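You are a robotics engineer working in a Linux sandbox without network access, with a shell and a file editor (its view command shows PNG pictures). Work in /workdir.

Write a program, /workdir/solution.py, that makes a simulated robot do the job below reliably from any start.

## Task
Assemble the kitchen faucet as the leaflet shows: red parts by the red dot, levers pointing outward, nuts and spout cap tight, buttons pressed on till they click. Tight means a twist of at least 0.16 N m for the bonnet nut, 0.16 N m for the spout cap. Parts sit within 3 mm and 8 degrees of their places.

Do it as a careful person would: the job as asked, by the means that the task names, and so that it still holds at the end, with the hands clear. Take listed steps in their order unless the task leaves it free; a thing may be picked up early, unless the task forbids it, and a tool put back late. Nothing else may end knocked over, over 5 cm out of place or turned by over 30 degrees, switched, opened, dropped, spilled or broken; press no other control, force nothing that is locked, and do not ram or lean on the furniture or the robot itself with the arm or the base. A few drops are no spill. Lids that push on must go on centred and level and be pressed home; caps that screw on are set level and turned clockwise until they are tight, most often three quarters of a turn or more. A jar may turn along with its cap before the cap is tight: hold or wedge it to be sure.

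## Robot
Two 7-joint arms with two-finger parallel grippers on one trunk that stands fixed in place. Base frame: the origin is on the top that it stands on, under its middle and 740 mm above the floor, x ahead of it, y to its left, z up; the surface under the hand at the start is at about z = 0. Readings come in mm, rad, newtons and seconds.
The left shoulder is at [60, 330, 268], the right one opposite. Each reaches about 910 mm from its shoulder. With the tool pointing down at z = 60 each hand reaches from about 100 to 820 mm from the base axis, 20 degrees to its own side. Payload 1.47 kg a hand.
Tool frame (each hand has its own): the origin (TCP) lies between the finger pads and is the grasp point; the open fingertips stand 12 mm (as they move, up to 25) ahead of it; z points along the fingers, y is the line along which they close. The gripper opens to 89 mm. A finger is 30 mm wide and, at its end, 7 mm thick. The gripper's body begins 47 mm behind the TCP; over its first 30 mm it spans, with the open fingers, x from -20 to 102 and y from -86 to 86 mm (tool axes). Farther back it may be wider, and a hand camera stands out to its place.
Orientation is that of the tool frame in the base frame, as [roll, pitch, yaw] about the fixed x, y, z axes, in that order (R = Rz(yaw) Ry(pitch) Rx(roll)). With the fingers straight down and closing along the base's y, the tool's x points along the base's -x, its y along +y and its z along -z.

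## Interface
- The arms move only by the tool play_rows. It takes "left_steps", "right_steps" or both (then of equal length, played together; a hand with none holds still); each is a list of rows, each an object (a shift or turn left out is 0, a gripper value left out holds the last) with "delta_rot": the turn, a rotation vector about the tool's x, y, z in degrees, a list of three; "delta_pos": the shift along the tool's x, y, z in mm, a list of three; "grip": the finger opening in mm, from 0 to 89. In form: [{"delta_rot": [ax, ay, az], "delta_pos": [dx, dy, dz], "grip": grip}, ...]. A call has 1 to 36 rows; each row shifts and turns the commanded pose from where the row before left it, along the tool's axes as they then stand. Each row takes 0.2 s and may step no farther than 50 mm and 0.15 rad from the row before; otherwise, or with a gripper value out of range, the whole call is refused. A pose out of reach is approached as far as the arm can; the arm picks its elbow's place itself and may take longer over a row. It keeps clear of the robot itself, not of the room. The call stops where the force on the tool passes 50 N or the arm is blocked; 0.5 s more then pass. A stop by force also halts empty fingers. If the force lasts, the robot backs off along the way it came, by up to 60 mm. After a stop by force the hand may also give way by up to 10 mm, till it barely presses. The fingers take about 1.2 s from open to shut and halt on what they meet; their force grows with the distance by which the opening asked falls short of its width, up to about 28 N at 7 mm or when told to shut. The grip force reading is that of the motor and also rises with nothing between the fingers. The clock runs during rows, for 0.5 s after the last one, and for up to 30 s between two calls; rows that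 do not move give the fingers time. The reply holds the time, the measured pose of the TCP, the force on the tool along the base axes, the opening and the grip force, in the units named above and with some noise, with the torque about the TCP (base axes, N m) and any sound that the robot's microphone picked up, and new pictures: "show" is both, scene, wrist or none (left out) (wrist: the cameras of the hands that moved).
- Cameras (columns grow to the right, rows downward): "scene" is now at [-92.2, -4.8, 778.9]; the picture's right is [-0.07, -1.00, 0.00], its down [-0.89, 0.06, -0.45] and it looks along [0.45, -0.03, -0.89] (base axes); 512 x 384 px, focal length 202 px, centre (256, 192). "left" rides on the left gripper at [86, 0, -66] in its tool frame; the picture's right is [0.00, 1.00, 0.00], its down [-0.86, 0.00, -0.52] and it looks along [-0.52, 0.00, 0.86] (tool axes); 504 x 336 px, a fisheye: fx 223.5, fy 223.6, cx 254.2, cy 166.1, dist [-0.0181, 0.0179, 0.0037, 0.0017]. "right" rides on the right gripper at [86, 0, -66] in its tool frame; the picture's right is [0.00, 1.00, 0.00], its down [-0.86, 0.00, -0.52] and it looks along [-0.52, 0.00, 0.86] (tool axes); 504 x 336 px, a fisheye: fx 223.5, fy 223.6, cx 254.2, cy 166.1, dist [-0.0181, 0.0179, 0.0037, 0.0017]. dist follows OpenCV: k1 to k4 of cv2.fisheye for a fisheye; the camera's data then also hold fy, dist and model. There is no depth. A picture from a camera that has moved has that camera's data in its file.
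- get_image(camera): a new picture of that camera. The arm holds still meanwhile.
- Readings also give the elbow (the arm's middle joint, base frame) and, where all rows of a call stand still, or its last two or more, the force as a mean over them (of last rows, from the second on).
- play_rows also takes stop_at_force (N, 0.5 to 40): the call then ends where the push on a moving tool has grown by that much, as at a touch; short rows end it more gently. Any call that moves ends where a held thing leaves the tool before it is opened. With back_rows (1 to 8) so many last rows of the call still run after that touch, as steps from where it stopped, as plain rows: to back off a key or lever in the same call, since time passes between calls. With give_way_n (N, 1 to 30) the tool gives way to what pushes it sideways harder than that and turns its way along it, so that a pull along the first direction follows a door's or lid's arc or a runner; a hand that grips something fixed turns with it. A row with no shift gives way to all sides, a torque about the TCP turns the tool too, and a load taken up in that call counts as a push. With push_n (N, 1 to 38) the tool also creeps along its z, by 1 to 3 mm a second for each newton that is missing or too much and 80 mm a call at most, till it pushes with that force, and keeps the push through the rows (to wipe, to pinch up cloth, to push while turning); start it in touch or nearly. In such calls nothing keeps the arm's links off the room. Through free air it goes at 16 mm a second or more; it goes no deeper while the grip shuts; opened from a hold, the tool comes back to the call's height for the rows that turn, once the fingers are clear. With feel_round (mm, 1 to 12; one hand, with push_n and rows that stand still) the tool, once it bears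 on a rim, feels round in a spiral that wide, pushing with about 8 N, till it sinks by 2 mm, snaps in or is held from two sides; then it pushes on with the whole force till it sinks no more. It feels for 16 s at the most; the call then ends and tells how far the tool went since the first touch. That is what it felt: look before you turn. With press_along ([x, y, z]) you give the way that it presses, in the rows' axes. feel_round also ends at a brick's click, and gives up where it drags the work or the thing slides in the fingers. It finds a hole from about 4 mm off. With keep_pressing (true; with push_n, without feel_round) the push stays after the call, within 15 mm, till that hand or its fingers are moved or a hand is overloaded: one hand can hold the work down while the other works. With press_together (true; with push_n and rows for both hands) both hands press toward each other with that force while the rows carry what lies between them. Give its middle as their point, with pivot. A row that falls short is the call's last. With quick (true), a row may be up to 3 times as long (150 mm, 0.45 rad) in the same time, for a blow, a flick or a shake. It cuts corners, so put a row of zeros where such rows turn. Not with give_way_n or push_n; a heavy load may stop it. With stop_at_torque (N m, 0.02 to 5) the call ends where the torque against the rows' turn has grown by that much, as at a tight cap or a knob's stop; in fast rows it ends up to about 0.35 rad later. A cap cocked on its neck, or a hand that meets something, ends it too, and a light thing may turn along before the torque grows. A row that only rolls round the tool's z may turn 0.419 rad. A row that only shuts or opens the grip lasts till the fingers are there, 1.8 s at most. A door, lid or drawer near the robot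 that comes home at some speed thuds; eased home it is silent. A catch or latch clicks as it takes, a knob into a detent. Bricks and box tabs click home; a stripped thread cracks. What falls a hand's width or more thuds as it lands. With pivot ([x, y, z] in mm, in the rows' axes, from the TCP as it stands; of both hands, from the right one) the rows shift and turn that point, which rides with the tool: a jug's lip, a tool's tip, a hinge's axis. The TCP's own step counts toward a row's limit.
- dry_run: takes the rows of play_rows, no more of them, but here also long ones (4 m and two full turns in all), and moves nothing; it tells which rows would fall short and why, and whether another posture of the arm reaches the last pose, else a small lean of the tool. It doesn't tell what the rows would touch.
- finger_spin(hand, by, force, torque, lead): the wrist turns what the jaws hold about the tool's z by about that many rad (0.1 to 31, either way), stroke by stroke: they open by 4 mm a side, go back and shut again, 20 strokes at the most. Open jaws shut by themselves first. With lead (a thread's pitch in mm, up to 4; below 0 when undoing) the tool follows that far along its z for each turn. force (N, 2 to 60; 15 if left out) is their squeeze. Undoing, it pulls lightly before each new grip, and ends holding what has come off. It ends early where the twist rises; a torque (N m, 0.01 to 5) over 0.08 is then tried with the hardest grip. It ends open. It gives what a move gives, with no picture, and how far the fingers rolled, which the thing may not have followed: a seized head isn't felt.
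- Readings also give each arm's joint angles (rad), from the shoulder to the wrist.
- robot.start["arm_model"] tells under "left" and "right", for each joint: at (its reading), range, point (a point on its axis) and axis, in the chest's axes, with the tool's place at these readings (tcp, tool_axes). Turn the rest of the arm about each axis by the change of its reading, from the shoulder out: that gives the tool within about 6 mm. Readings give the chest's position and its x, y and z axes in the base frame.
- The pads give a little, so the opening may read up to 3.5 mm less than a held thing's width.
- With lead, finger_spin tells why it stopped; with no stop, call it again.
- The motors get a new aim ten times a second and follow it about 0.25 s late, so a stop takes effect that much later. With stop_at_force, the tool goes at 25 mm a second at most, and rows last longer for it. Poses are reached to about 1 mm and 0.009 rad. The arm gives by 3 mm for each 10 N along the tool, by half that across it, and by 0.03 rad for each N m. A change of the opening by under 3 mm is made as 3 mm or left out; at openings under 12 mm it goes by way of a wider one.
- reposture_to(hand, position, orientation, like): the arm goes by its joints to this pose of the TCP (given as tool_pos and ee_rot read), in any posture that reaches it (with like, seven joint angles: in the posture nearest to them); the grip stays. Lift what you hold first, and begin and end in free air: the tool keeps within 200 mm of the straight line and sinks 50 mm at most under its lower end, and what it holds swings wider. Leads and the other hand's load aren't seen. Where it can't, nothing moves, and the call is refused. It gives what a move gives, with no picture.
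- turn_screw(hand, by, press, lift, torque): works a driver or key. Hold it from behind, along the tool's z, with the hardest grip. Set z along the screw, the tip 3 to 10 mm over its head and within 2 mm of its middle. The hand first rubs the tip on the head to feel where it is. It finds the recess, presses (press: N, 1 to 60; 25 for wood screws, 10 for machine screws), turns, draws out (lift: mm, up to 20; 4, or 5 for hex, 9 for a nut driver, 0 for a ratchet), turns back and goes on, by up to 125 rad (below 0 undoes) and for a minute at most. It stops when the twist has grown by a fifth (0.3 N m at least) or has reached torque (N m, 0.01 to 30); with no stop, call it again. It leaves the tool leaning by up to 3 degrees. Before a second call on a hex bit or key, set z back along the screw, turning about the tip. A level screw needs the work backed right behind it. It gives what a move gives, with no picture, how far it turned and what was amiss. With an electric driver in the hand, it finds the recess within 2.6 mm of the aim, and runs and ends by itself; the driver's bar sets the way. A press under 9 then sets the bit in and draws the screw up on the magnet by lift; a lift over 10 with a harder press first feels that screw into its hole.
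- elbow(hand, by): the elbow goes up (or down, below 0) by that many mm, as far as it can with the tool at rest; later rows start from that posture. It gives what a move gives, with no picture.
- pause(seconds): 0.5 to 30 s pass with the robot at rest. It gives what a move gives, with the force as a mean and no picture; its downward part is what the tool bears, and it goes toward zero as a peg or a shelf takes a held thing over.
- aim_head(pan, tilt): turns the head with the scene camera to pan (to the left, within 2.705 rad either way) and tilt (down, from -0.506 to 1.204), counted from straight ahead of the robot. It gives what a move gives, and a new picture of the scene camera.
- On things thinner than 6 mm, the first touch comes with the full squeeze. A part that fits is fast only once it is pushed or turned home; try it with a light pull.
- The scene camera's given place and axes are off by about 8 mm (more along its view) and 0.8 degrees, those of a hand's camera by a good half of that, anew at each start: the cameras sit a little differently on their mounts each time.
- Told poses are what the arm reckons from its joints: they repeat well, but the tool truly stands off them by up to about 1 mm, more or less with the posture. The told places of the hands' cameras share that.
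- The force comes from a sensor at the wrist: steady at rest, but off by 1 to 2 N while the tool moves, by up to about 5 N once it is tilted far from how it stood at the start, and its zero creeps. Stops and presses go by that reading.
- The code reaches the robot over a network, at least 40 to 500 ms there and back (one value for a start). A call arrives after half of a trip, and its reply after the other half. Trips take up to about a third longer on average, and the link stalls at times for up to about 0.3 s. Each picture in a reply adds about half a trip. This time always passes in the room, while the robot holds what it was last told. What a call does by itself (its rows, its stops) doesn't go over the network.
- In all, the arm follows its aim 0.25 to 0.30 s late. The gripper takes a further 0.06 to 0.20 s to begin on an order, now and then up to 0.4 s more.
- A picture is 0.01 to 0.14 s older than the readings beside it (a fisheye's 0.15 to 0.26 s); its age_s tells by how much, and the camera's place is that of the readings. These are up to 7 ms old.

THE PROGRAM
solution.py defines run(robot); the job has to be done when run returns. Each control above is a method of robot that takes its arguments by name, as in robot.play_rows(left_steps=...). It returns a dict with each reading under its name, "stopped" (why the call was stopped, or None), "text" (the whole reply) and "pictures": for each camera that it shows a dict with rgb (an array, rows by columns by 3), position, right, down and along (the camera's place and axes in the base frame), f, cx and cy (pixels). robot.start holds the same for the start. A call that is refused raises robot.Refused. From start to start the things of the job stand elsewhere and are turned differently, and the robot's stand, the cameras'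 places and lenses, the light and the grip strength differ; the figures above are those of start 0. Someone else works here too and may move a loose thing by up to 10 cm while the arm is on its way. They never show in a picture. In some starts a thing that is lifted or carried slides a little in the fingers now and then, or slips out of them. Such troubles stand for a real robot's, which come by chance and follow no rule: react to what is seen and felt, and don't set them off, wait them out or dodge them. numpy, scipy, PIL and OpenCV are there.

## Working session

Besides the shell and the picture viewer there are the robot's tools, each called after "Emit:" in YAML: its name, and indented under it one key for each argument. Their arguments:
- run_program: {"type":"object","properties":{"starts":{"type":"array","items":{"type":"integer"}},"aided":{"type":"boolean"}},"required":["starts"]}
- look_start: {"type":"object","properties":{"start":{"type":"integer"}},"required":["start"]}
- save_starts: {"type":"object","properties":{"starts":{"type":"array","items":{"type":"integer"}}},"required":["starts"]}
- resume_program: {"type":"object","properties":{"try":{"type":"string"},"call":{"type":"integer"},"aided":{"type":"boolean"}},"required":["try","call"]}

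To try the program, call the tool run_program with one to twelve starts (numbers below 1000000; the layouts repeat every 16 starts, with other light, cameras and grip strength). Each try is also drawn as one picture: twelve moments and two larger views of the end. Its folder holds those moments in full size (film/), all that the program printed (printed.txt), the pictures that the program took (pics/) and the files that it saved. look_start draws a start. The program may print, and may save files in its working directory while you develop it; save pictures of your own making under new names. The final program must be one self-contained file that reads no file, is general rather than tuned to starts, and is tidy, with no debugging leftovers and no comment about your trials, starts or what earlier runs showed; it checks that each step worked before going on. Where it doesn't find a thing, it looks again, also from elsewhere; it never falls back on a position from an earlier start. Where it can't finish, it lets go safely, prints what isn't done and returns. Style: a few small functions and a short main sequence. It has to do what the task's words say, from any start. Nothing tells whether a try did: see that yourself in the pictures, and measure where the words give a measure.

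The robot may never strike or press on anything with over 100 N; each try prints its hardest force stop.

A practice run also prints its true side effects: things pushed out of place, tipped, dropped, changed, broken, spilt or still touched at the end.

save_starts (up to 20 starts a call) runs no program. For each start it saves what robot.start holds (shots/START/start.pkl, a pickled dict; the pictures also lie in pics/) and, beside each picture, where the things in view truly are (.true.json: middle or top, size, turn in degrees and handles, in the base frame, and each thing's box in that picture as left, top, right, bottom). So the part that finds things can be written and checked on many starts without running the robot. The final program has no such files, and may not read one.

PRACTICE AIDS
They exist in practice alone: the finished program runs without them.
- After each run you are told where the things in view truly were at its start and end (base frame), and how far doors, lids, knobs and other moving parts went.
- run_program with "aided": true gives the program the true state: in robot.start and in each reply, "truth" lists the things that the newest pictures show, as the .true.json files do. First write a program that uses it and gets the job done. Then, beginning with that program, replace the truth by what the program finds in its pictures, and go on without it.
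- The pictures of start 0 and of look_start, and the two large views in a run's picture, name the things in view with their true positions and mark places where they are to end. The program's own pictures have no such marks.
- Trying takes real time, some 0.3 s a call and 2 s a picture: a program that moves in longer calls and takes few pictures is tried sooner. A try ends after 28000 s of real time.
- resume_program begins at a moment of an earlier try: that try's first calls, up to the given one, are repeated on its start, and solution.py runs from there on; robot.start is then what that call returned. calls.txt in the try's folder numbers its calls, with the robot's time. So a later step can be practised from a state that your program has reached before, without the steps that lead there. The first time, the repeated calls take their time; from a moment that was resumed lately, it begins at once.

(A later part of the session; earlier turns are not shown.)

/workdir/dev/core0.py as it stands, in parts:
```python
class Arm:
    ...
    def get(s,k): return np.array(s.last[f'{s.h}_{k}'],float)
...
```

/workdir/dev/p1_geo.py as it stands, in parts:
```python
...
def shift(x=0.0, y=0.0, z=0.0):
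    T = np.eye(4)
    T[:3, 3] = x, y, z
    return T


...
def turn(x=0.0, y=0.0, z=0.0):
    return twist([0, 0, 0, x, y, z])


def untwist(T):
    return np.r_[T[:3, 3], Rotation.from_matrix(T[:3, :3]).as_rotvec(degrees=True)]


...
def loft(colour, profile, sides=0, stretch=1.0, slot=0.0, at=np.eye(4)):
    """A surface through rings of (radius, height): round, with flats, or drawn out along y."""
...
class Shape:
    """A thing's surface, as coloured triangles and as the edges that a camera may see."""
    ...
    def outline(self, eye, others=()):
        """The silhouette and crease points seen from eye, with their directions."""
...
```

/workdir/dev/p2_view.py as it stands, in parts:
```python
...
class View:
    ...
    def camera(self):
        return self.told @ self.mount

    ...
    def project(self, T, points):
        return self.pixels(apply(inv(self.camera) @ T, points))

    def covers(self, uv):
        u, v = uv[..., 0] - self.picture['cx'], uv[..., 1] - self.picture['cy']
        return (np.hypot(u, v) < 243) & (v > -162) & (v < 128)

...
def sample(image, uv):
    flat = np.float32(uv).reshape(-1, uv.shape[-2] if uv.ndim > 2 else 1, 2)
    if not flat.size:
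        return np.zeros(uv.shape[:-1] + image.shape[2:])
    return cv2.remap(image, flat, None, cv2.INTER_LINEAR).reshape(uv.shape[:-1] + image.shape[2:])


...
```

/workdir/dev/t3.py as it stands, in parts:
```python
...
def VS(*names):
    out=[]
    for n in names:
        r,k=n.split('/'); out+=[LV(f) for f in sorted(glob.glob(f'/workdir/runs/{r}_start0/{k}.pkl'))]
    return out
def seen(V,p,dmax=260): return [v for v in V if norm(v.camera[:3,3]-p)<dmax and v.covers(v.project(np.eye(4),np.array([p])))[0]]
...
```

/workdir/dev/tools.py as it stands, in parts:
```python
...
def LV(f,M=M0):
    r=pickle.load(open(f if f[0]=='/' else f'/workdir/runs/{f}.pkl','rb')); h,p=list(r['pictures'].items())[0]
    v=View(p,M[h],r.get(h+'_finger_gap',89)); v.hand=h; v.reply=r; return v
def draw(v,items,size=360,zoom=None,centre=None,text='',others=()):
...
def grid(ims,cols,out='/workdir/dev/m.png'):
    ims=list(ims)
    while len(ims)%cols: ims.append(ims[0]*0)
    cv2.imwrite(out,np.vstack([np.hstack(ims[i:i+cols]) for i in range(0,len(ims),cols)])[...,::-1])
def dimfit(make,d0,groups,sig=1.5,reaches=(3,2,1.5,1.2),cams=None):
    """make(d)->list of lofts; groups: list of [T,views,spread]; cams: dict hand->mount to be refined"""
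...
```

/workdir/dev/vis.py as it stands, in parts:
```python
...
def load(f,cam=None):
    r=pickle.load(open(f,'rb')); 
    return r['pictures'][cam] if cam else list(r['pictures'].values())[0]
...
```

View /workdir/start0/pics/000_scene.png

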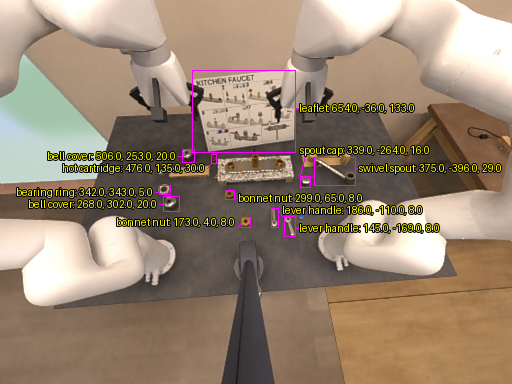

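```bash
cd /workdir/dev; cat > s1.py <<'E'
from tools import *
def rundir(s): return f'/workdir/runs/{"007" if s<4 else "008"}_start{s}/'
s=int(sys.argv[1])
ims=[pickle.load(open(rundir(s)+f'sv_{h}{i}.pkl','rb'))['pictures'][h]['rgb'][::-1,::-1] for h in ('right','left') for i in range(7)]
grid(ims,4)
T=pickle.load(open(rundir(s)+'truth.pkl','rb'))
for k,t in sorted(T.items(),key=lambda kv:kv[0][1][1]): print({a:b for a,b in t.items() if a!='box'})
E
python s1.py 0; ls ../runs ../shots; cat lay.py | head -40
```

```text
{'name': 'swivel spout', 'centre': [375.0, -396.0, 29.0], 'size': [40.0, 182.0, 87.0], 'yaw': 144.0, 'tilt': 15, 'foot_top_z': [-37.0, 95.0]}
{'name': 'spout cap', 'centre': [339.0, -264.0, 16.0], 'size': [40.0, 40.0, 32.0], 'yaw': 27.0, 'tilt': 0, 'foot_top_z': [0.0, 32.0]}
{'name': 'hot button', 'centre': [202.0, -262.0, 6.0], 'size': [21.0, 21.0, 13.0], 'yaw': 75.0, 'tilt': 0, 'foot_top_z': [0.0, 13.0]}
{'name': 'cold button', 'centre': [178.0, -219.0, 6.0], 'size': [21.0, 21.0, 13.0], 'yaw': -17.0, 'tilt': 0, 'foot_top_z': [0.0, 13.0]}
{'name': 'lever handle', 'centre': [145.0, -169.0, 8.0], 'size': [79.0, 26.0, 16.0], 'yaw': -169.0, 'tilt': 0, 'foot_top_z': [0.0, 16.0]}
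{'name': 'lever handle', 'centre': [186.0, -110.0, 8.0], 'size': [79.0, 26.0, 16.0], 'yaw': -4.0, 'tilt': 0, 'foot_top_z': [0.0, 16.0]}
{'name': 'cold cartridge', 'centre': [489.0, -53.0, 30.0], 'size': [24.0, 24.0, 60.0], 'yaw': -104.0, 'tilt': 0, 'foot_top_z': [0.0, 60.0]}
{'name': 'leaflet', 'centre': [654.0, -36.0, 133.0], 'size': [420.0, 193.0, 265.0], 'yaw': -83.0, 'tilt': 0, 'foot_top_z': [0.0, 265.0]}
{'name': 'bonnet nut', 'centre': [173.0, 4.0, 8.0], 'size': [34.0, 39.0, 15.0], 'yaw': -149.0, 'tilt': 0, 'foot_top_z': [0.0, 15.0]}
{'name': 'bonnet nut', 'centre': [299.0, 65.0, 8.0], 'size': [34.0, 39.0, 15.0], 'yaw': 24.0, 'tilt': 0, 'foot_top_z': [0.0, 15.0]}
{'name': 'hot cartridge', 'centre': [476.0, 135.0, 30.0], 'size': [24.0, 24.0, 60.0], 'yaw': 133.0, 'tilt': 0, 'foot_top_z': [0.0, 60.0]}
{'name': 'bell cover', 'centre': [506.0, 253.0, 20.0], 'size': [51.0, 51.0, 40.0], 'yaw': 169.0, 'tilt': 0, 'foot_top_z': [0.0, 40.0]}
{'name': 'bell cover', 'centre': [268.0, 302.0, 20.0], 'size': [51.0, 51.0, 40.0], 'yaw': 67.0, 'tilt': 0, 'foot_top_z': [0.0, 40.0]}
{'name': 'bearing ring', 'centre': [342.0, 343.0, 5.0], 'size': [43.0, 43.0, 9.0], 'yaw': 91.0, 'tilt': 0, 'foot_top_z': [0.0, 9.0]}
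{'name': 'spray diverter', 'centre': [419.0, 362.0, 14.0], 'size': [19.0, 19.0, 27.0], 'yaw': -9.0, 'tilt': 0, 'foot_top_z': [0.0, 28.0]}
../runs:
002_start1
003_start0
004_start0
005_start0
006_start0
007_start0
007_start1
007_start2
007_start3
008_start10
008_start11
008_start12
008_start13
008_start14
008_start15
008_start4
008_start5
008_start6
008_start7
008_start8
008_start9
009_start0
010_start0
011_start0
012_start0
013_start0
014_start0
015_start0
016_start0
017_start0
018_start0
019_start0

../shots:
0
1
10
11
12
13
14
15
2
3
4
5
6
7
8
9
import json,glob,pickle,numpy as np,cv2
for s in range(16):
    T={}
    for c in ['scene','left','right']:
        for t in json.load(open(f'shots/{s}/pics/000_{c}.true.json'))['things']:
            T[(t['name'],tuple(t['centre']))]=t
    print('---',s,len(T))
    for k in sorted(T): 
        t=T[k]; print('  ',t['name'],t['centre'],t['size'],t['yaw'],t['tilt'],t['foot_top_z'],{a:b for a,b in t.items() if a not in('name','centre','size','yaw','tilt','foot_top_z','box')} or '')
ims=[]
for s in range(16):
    d=pickle.load(open(f'shots/{s}/start.pkl','rb'))
    im=d['pictures']['scene']['rgb'][60:290,110:400]
    ims.append(cv2.resize(im,None,fx=1.7,fy=1.7,interpolation=cv2.INTER_CUBIC))
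M=np.vstack([np.hstack(ims[i*4:i*4+4]) for i in range(4)])
cv2.imwrite('dev/m.png',M[...,::-1])
```

View /workdir/dev/m.png

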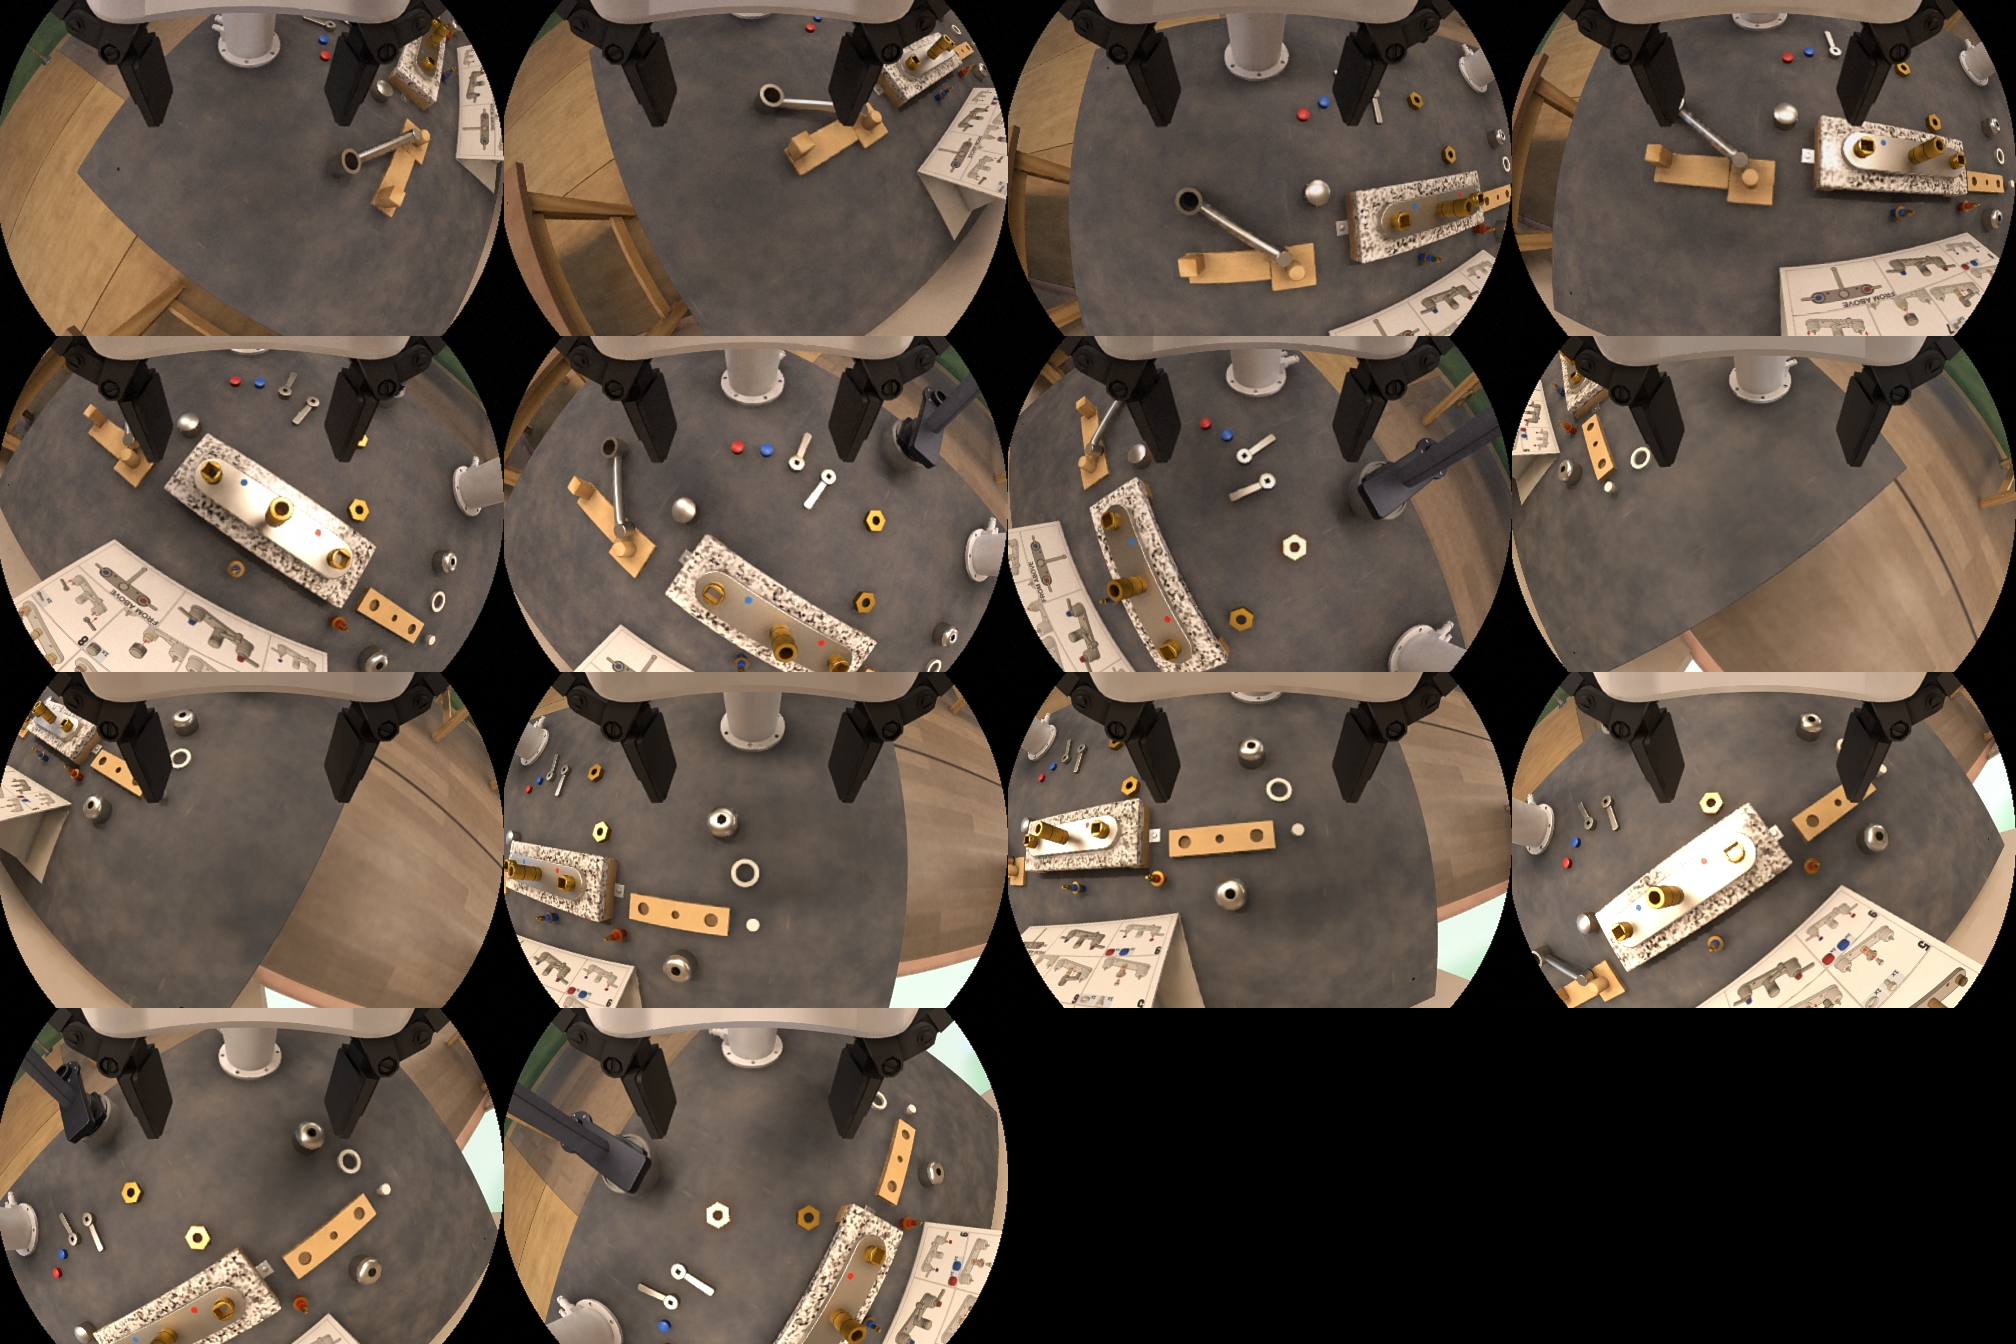

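```bash
cd /workdir/dev; cat >> tools.py <<'E'
def rundir(s): return f'/workdir/runs/{"007" if s<4 else "008"}_start{s}/'
def SV(s):
    M={'left':np.eye(4),'right':np.eye(4)}
    return [LV(rundir(s)+f'sv_{h}{i}.pkl',M) for h in ('right','left') for i in range(7)]
def TR(s): return [t for k,t in sorted(pickle.load(open(rundir(s)+'truth.pkl','rb')).items(),key=lambda kv:kv[0][1][1])]
E
cat > s2.py <<'E'
from tools import *
ims=[]
X,Y=np.meshgrid(np.arange(700,-20,-2.),np.arange(660,-660,-2.),indexing='ij')
P=np.stack([X,Y,0*X+10],-1)
for s in range(16):
    V=SV(s); best=np.zeros(X.shape); im=np.zeros(X.shape+(3,))
    for v in V:
        uv=v.project(np.eye(4),P); eye=v.camera[:3,3]
        m=np.zeros((336,504),np.uint8)
        for f in v.project(np.eye(4),v.fingers): cv2.fillConvexPoly(m,np.int32(f),1)
        m=cv2.dilate(m,np.ones((7,7)))
        w=v.covers(uv)*(sample(m,uv)==0)/norm(P-eye,axis=-1)
        c=sample(v.rgb,uv); im[w>best]=c[w>best]; best=np.maximum(best,w)
    im=np.uint8(im); cv2.putText(im,str(s),(5,20),0,0.7,(255,255,0),2); ims.append(im)
grid(ims[:9],3); grid(ims[9:],3,'m2.png')
E
time python s2.py
```

```text
real	0m10.329s
user	0m10.350s
sys	0m0.496s
```

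View /workdir/dev/m.png

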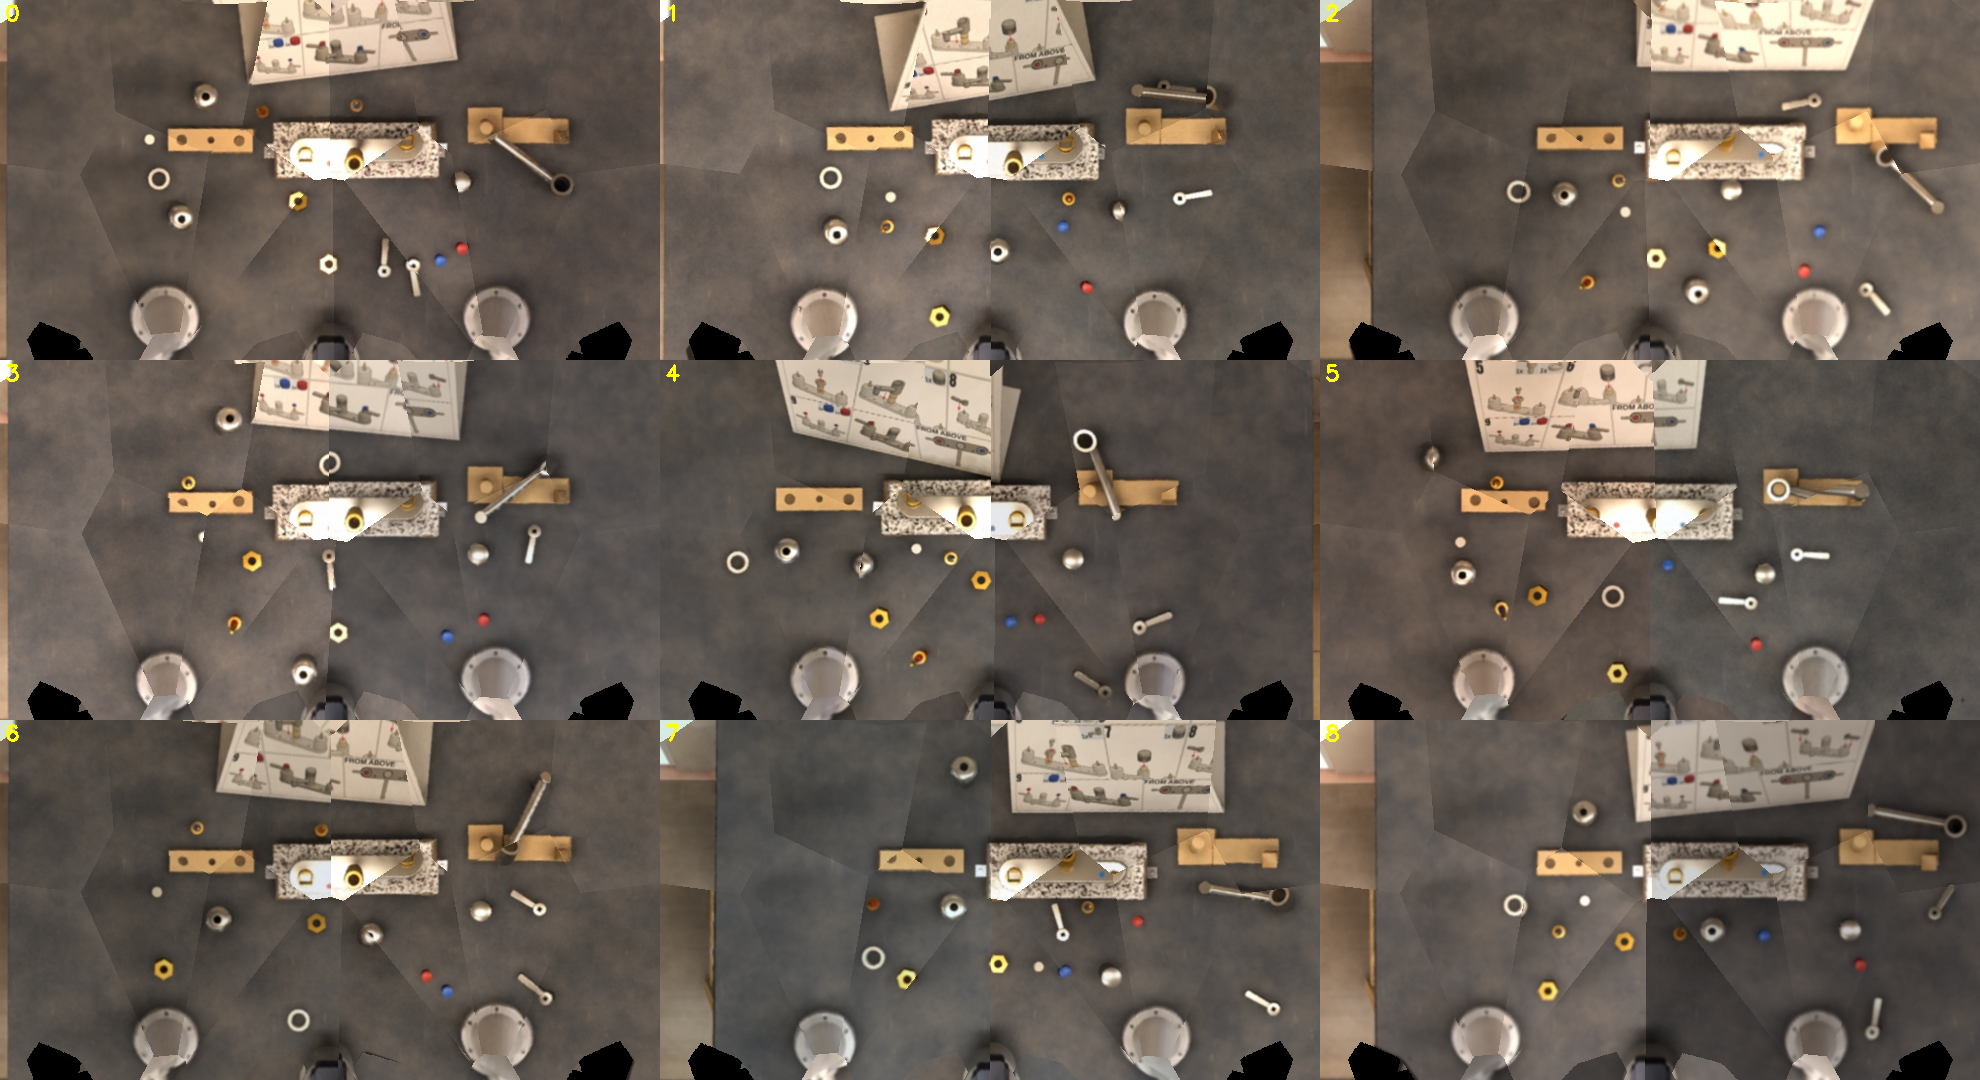

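View /workdir/dev/m2.png

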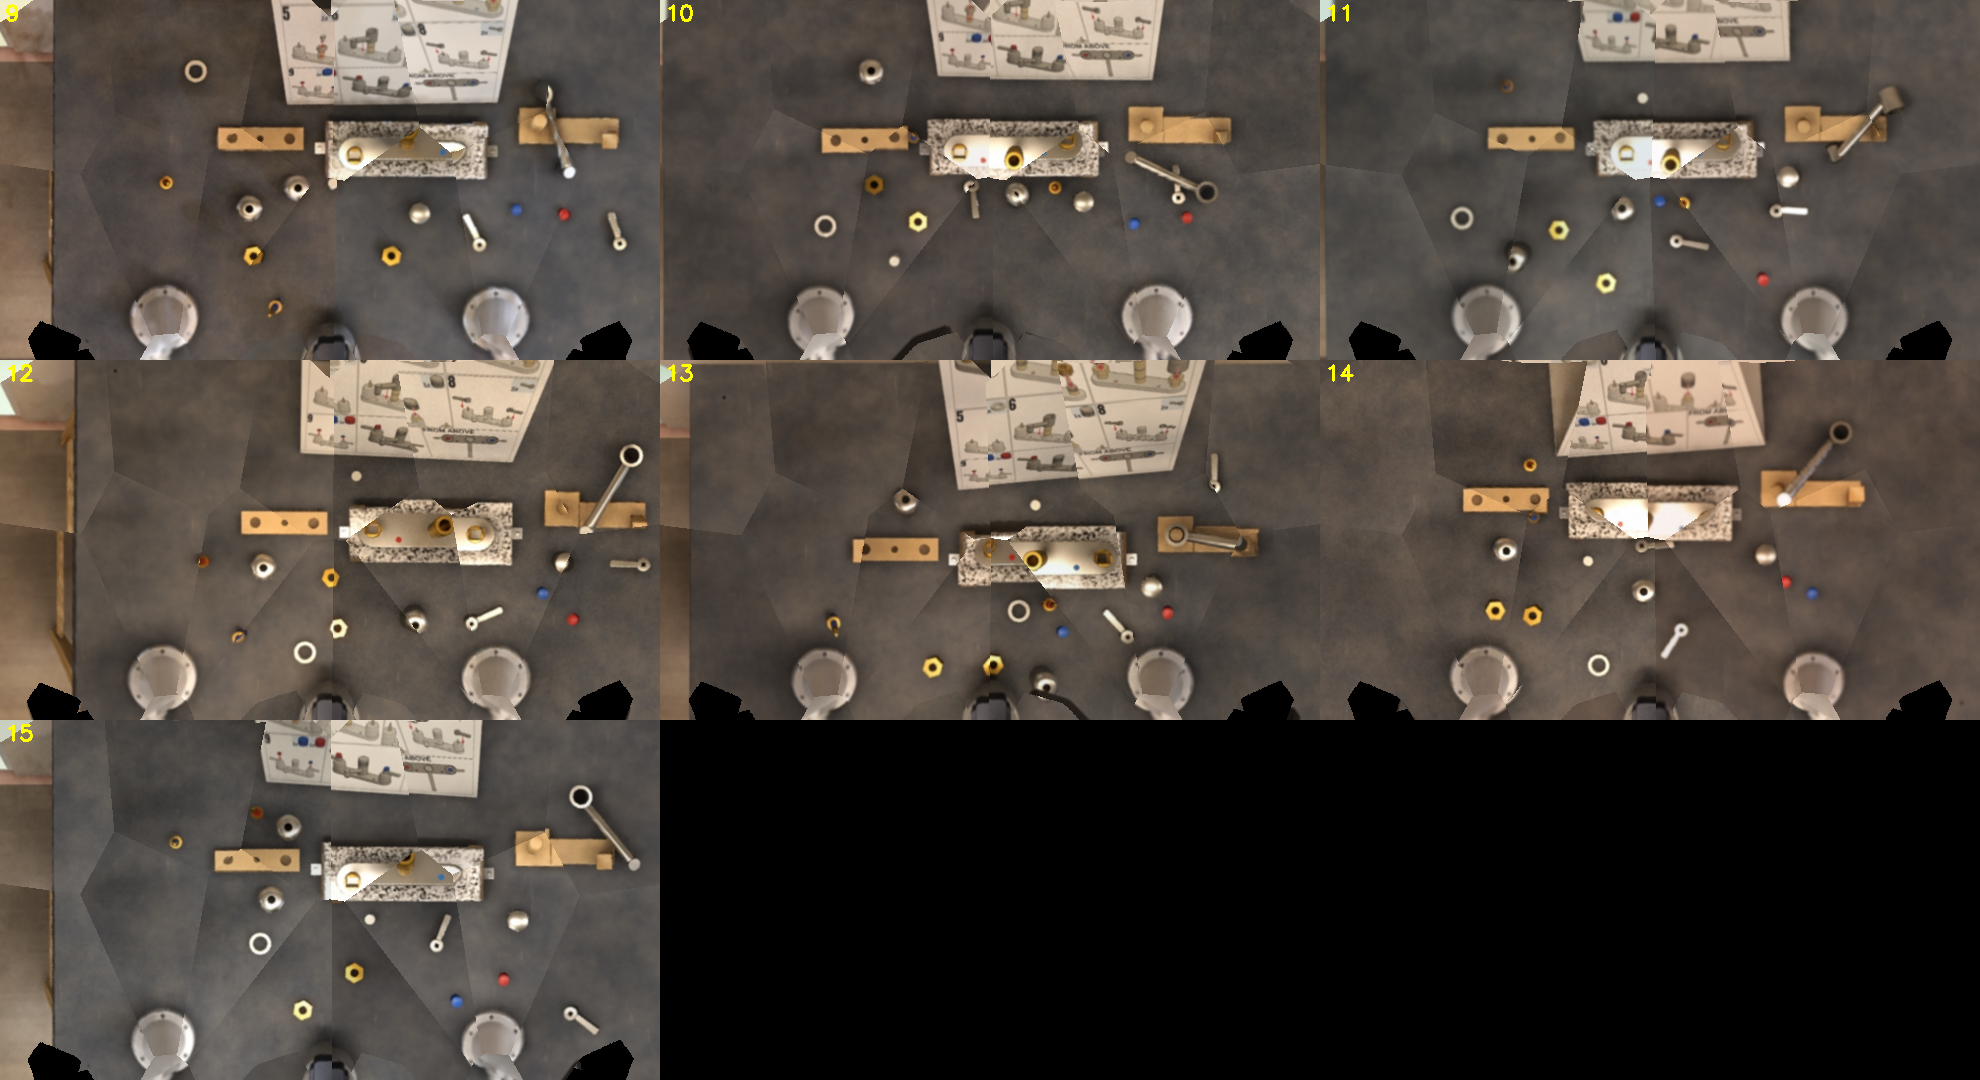

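```bash
cd /workdir/dev; cat > t4.py <<'E'
from tools import *
from t3 import VS,seen
F=shift(399.6,-49.6)
V=VS('004/*[0-9]','007/near*','007/sv_*','013/spside*','013/capside','006/*side*')
def rack(d): return [box('wood',d['x0'],d['x1'],d['y0'],d['y1'],0,d['h'])]+[loft('dark',[(r,d['h']),(r,d['h']+.02),(0,d['h']+.02)],at=shift((d['x0']+d['x1'])/2,d[k])) for k,r in (('a',d['r']),('b',d['r2']),('c',d['r']))]
def stand(d): return [box('wood',d['x0'],d['x1'],d['y0'],d['y1'],0,d['h']),box('wood',d['u0'],d['u1'],d['v0'],d['y0'],0,d['h']),
   rod('wood',d['r'],d['h'],d['ph'],at=shift(d['px'],d['py'])),box('wood',d['qx']-d['q'],d['qx']+d['q'],d['qy']-d['q'],d['qy']+d['q'],d['h'],d['qh'])]
ims=[]
for make,d,c in [(rack,dict(x0=-3,x1=43,y0=205,y1=372,h=20,a=235,b=289,c=343,r=11,r2=7),(420,240,10)),(stand,dict(x0=14,x1=84,y0=-295,y1=-226,h=8,u0=14,u1=64,v0=-430,r=12,ph=45,px=48,py=-260,qx=32,qy=-412,q=14,qh=52),(440,-380,20))]:
    W=sorted(seen(V,np.array(c,float),420),key=lambda v:norm(v.camera[:3,3]-c)); print(len(W))
    S=dimfit(make,d,[[F,W,[0,0,0,0,0,0]]],sig=5,reaches=(6,5,4,3,2,1.5))
    ims+=[draw(v,[(S,F)],480) for v in W[::max(1,len(W)//4)][:4]]
grid(ims,4)
E
time python t4.py
```

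```text
47
{'x0': -1.68, 'x1': 42.52, 'y0': 205.09, 'y1': 375.54, 'h': 15.78, 'a': 232.41, 'b': 290.43, 'c': 348.6, 'r': 10.49, 'r2': 6.35}
23
{'x0': 14.85, 'x1': 84.67, 'y0': -295.42, 'y1': -225.31, 'h': 10.67, 'u0': 14.92, 'u1': 64.71, 'v0': -425.28, 'r': 11.31, 'ph': 47.31, 'px': 49.65, 'py': -260.01, 'qx': 27.7, 'qy': -408.49, 'q': 12.77, 'qh': 59.93}
real	0m20.924s
user	0m31.323s
sys	0m1.400s
```

View /workdir/dev/m.png

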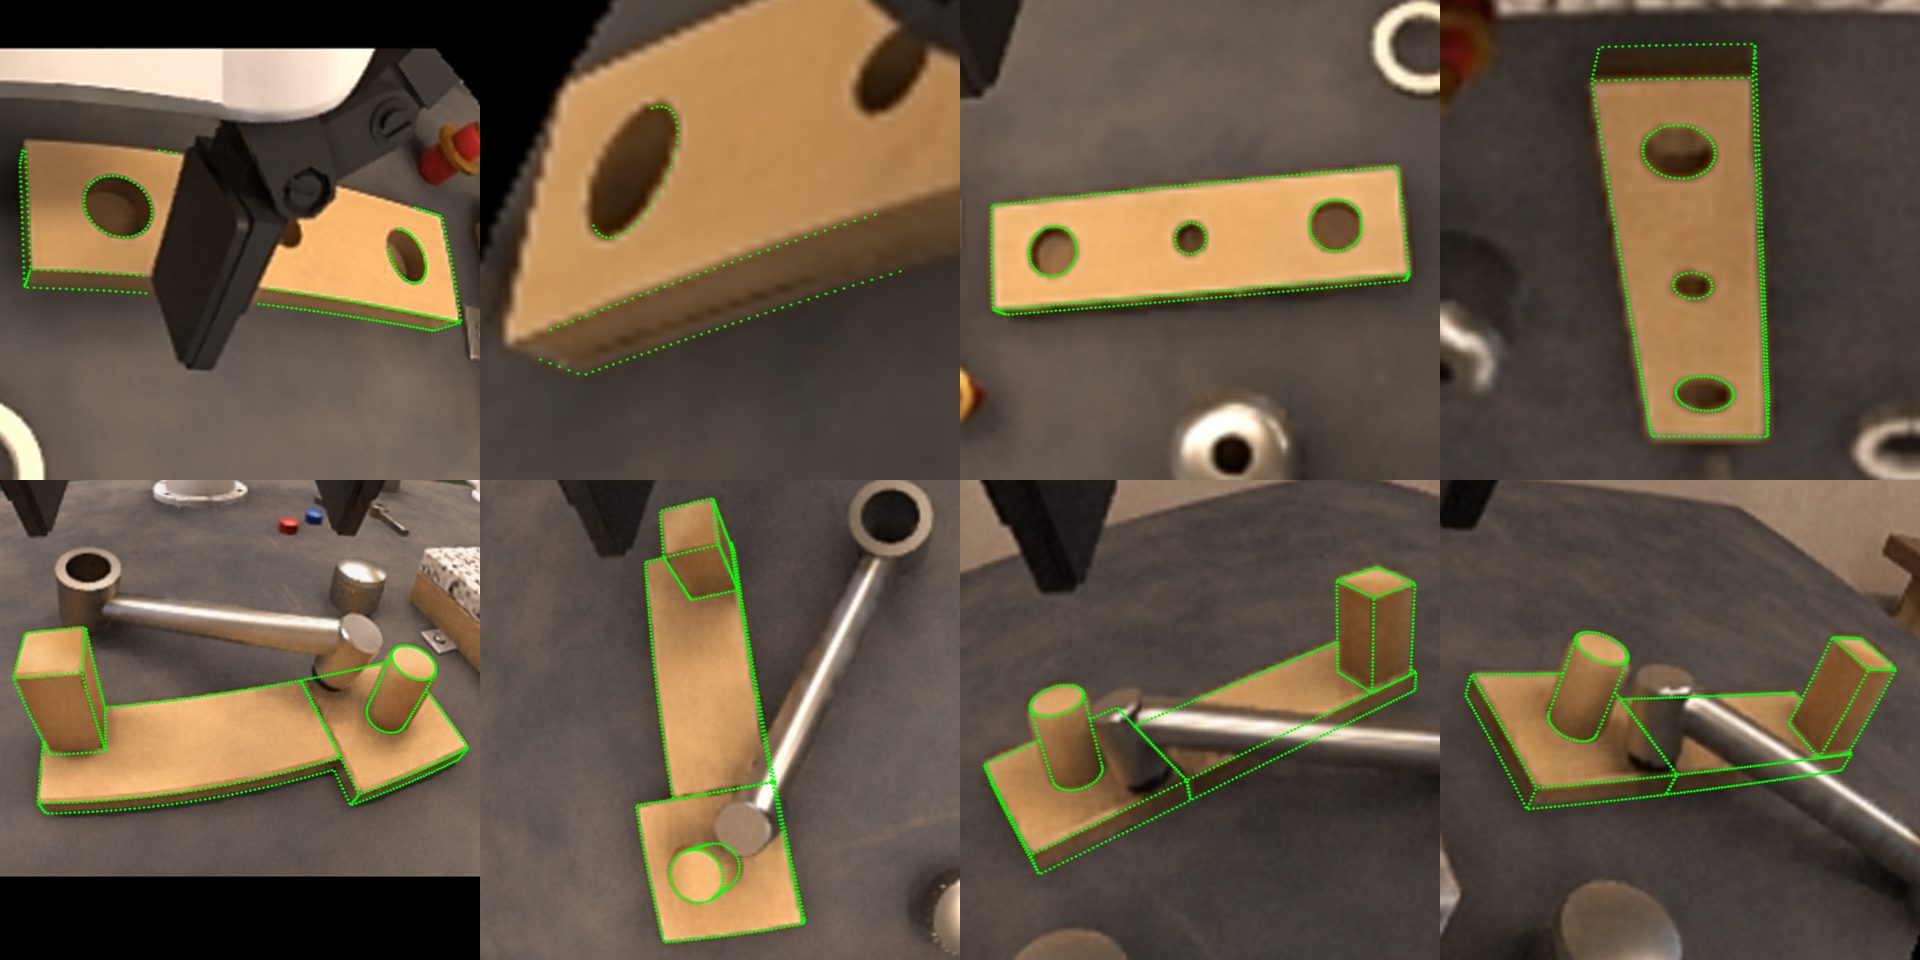

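```bash
cd /workdir/dev; cat > t5.py <<'E'
from tools import *
from t3 import VS,seen
F=shift(399.6,-49.6)
V=VS('004/*[0-9]','007/near*','007/sv_*','013/spside*','013/capside','006/*side*')
def leaf(d): return [box('white',0,d['t'],-d['w'],d['w'],0,d['h'],at=shift(0,0,d['z'])@turn(y=d['a']))]
T=shift(654,-36)@turn(z=7)@shift(-96)
W=[v for v in V if 'sv_' in v.reply.get('tag','sv_') and len(v.outline(Shape(*leaf(dict(t=2,w=210,h=297,a=30,z=3)),spacing=10),T))>25]
W=VS('007/sv_right[345]','007/sv_left[345]')
G=[[T,W,[5,5,0,0,0,2]]]
S=dimfit(leaf,dict(t=2,w=210,h=297,a=30,z=3),G,sig=3,reaches=(8,6,5,4,3,2,1.5)); print(untwist(G[0][0]))
grid([draw(v,[(S,G[0][0])],(640,430),1.25,np.array([252,168])) for v in W],3)
E
time python t5.py
```

```text
{'t': 0.08, 'w': 210.12, 'h': 296.01, 'a': 29.74, 'z': 3.54}
[557.94 -46.04   0.     0.     0.     6.84]
real	0m5.646s
user	0m5.595s
sys	0m1.083s
```

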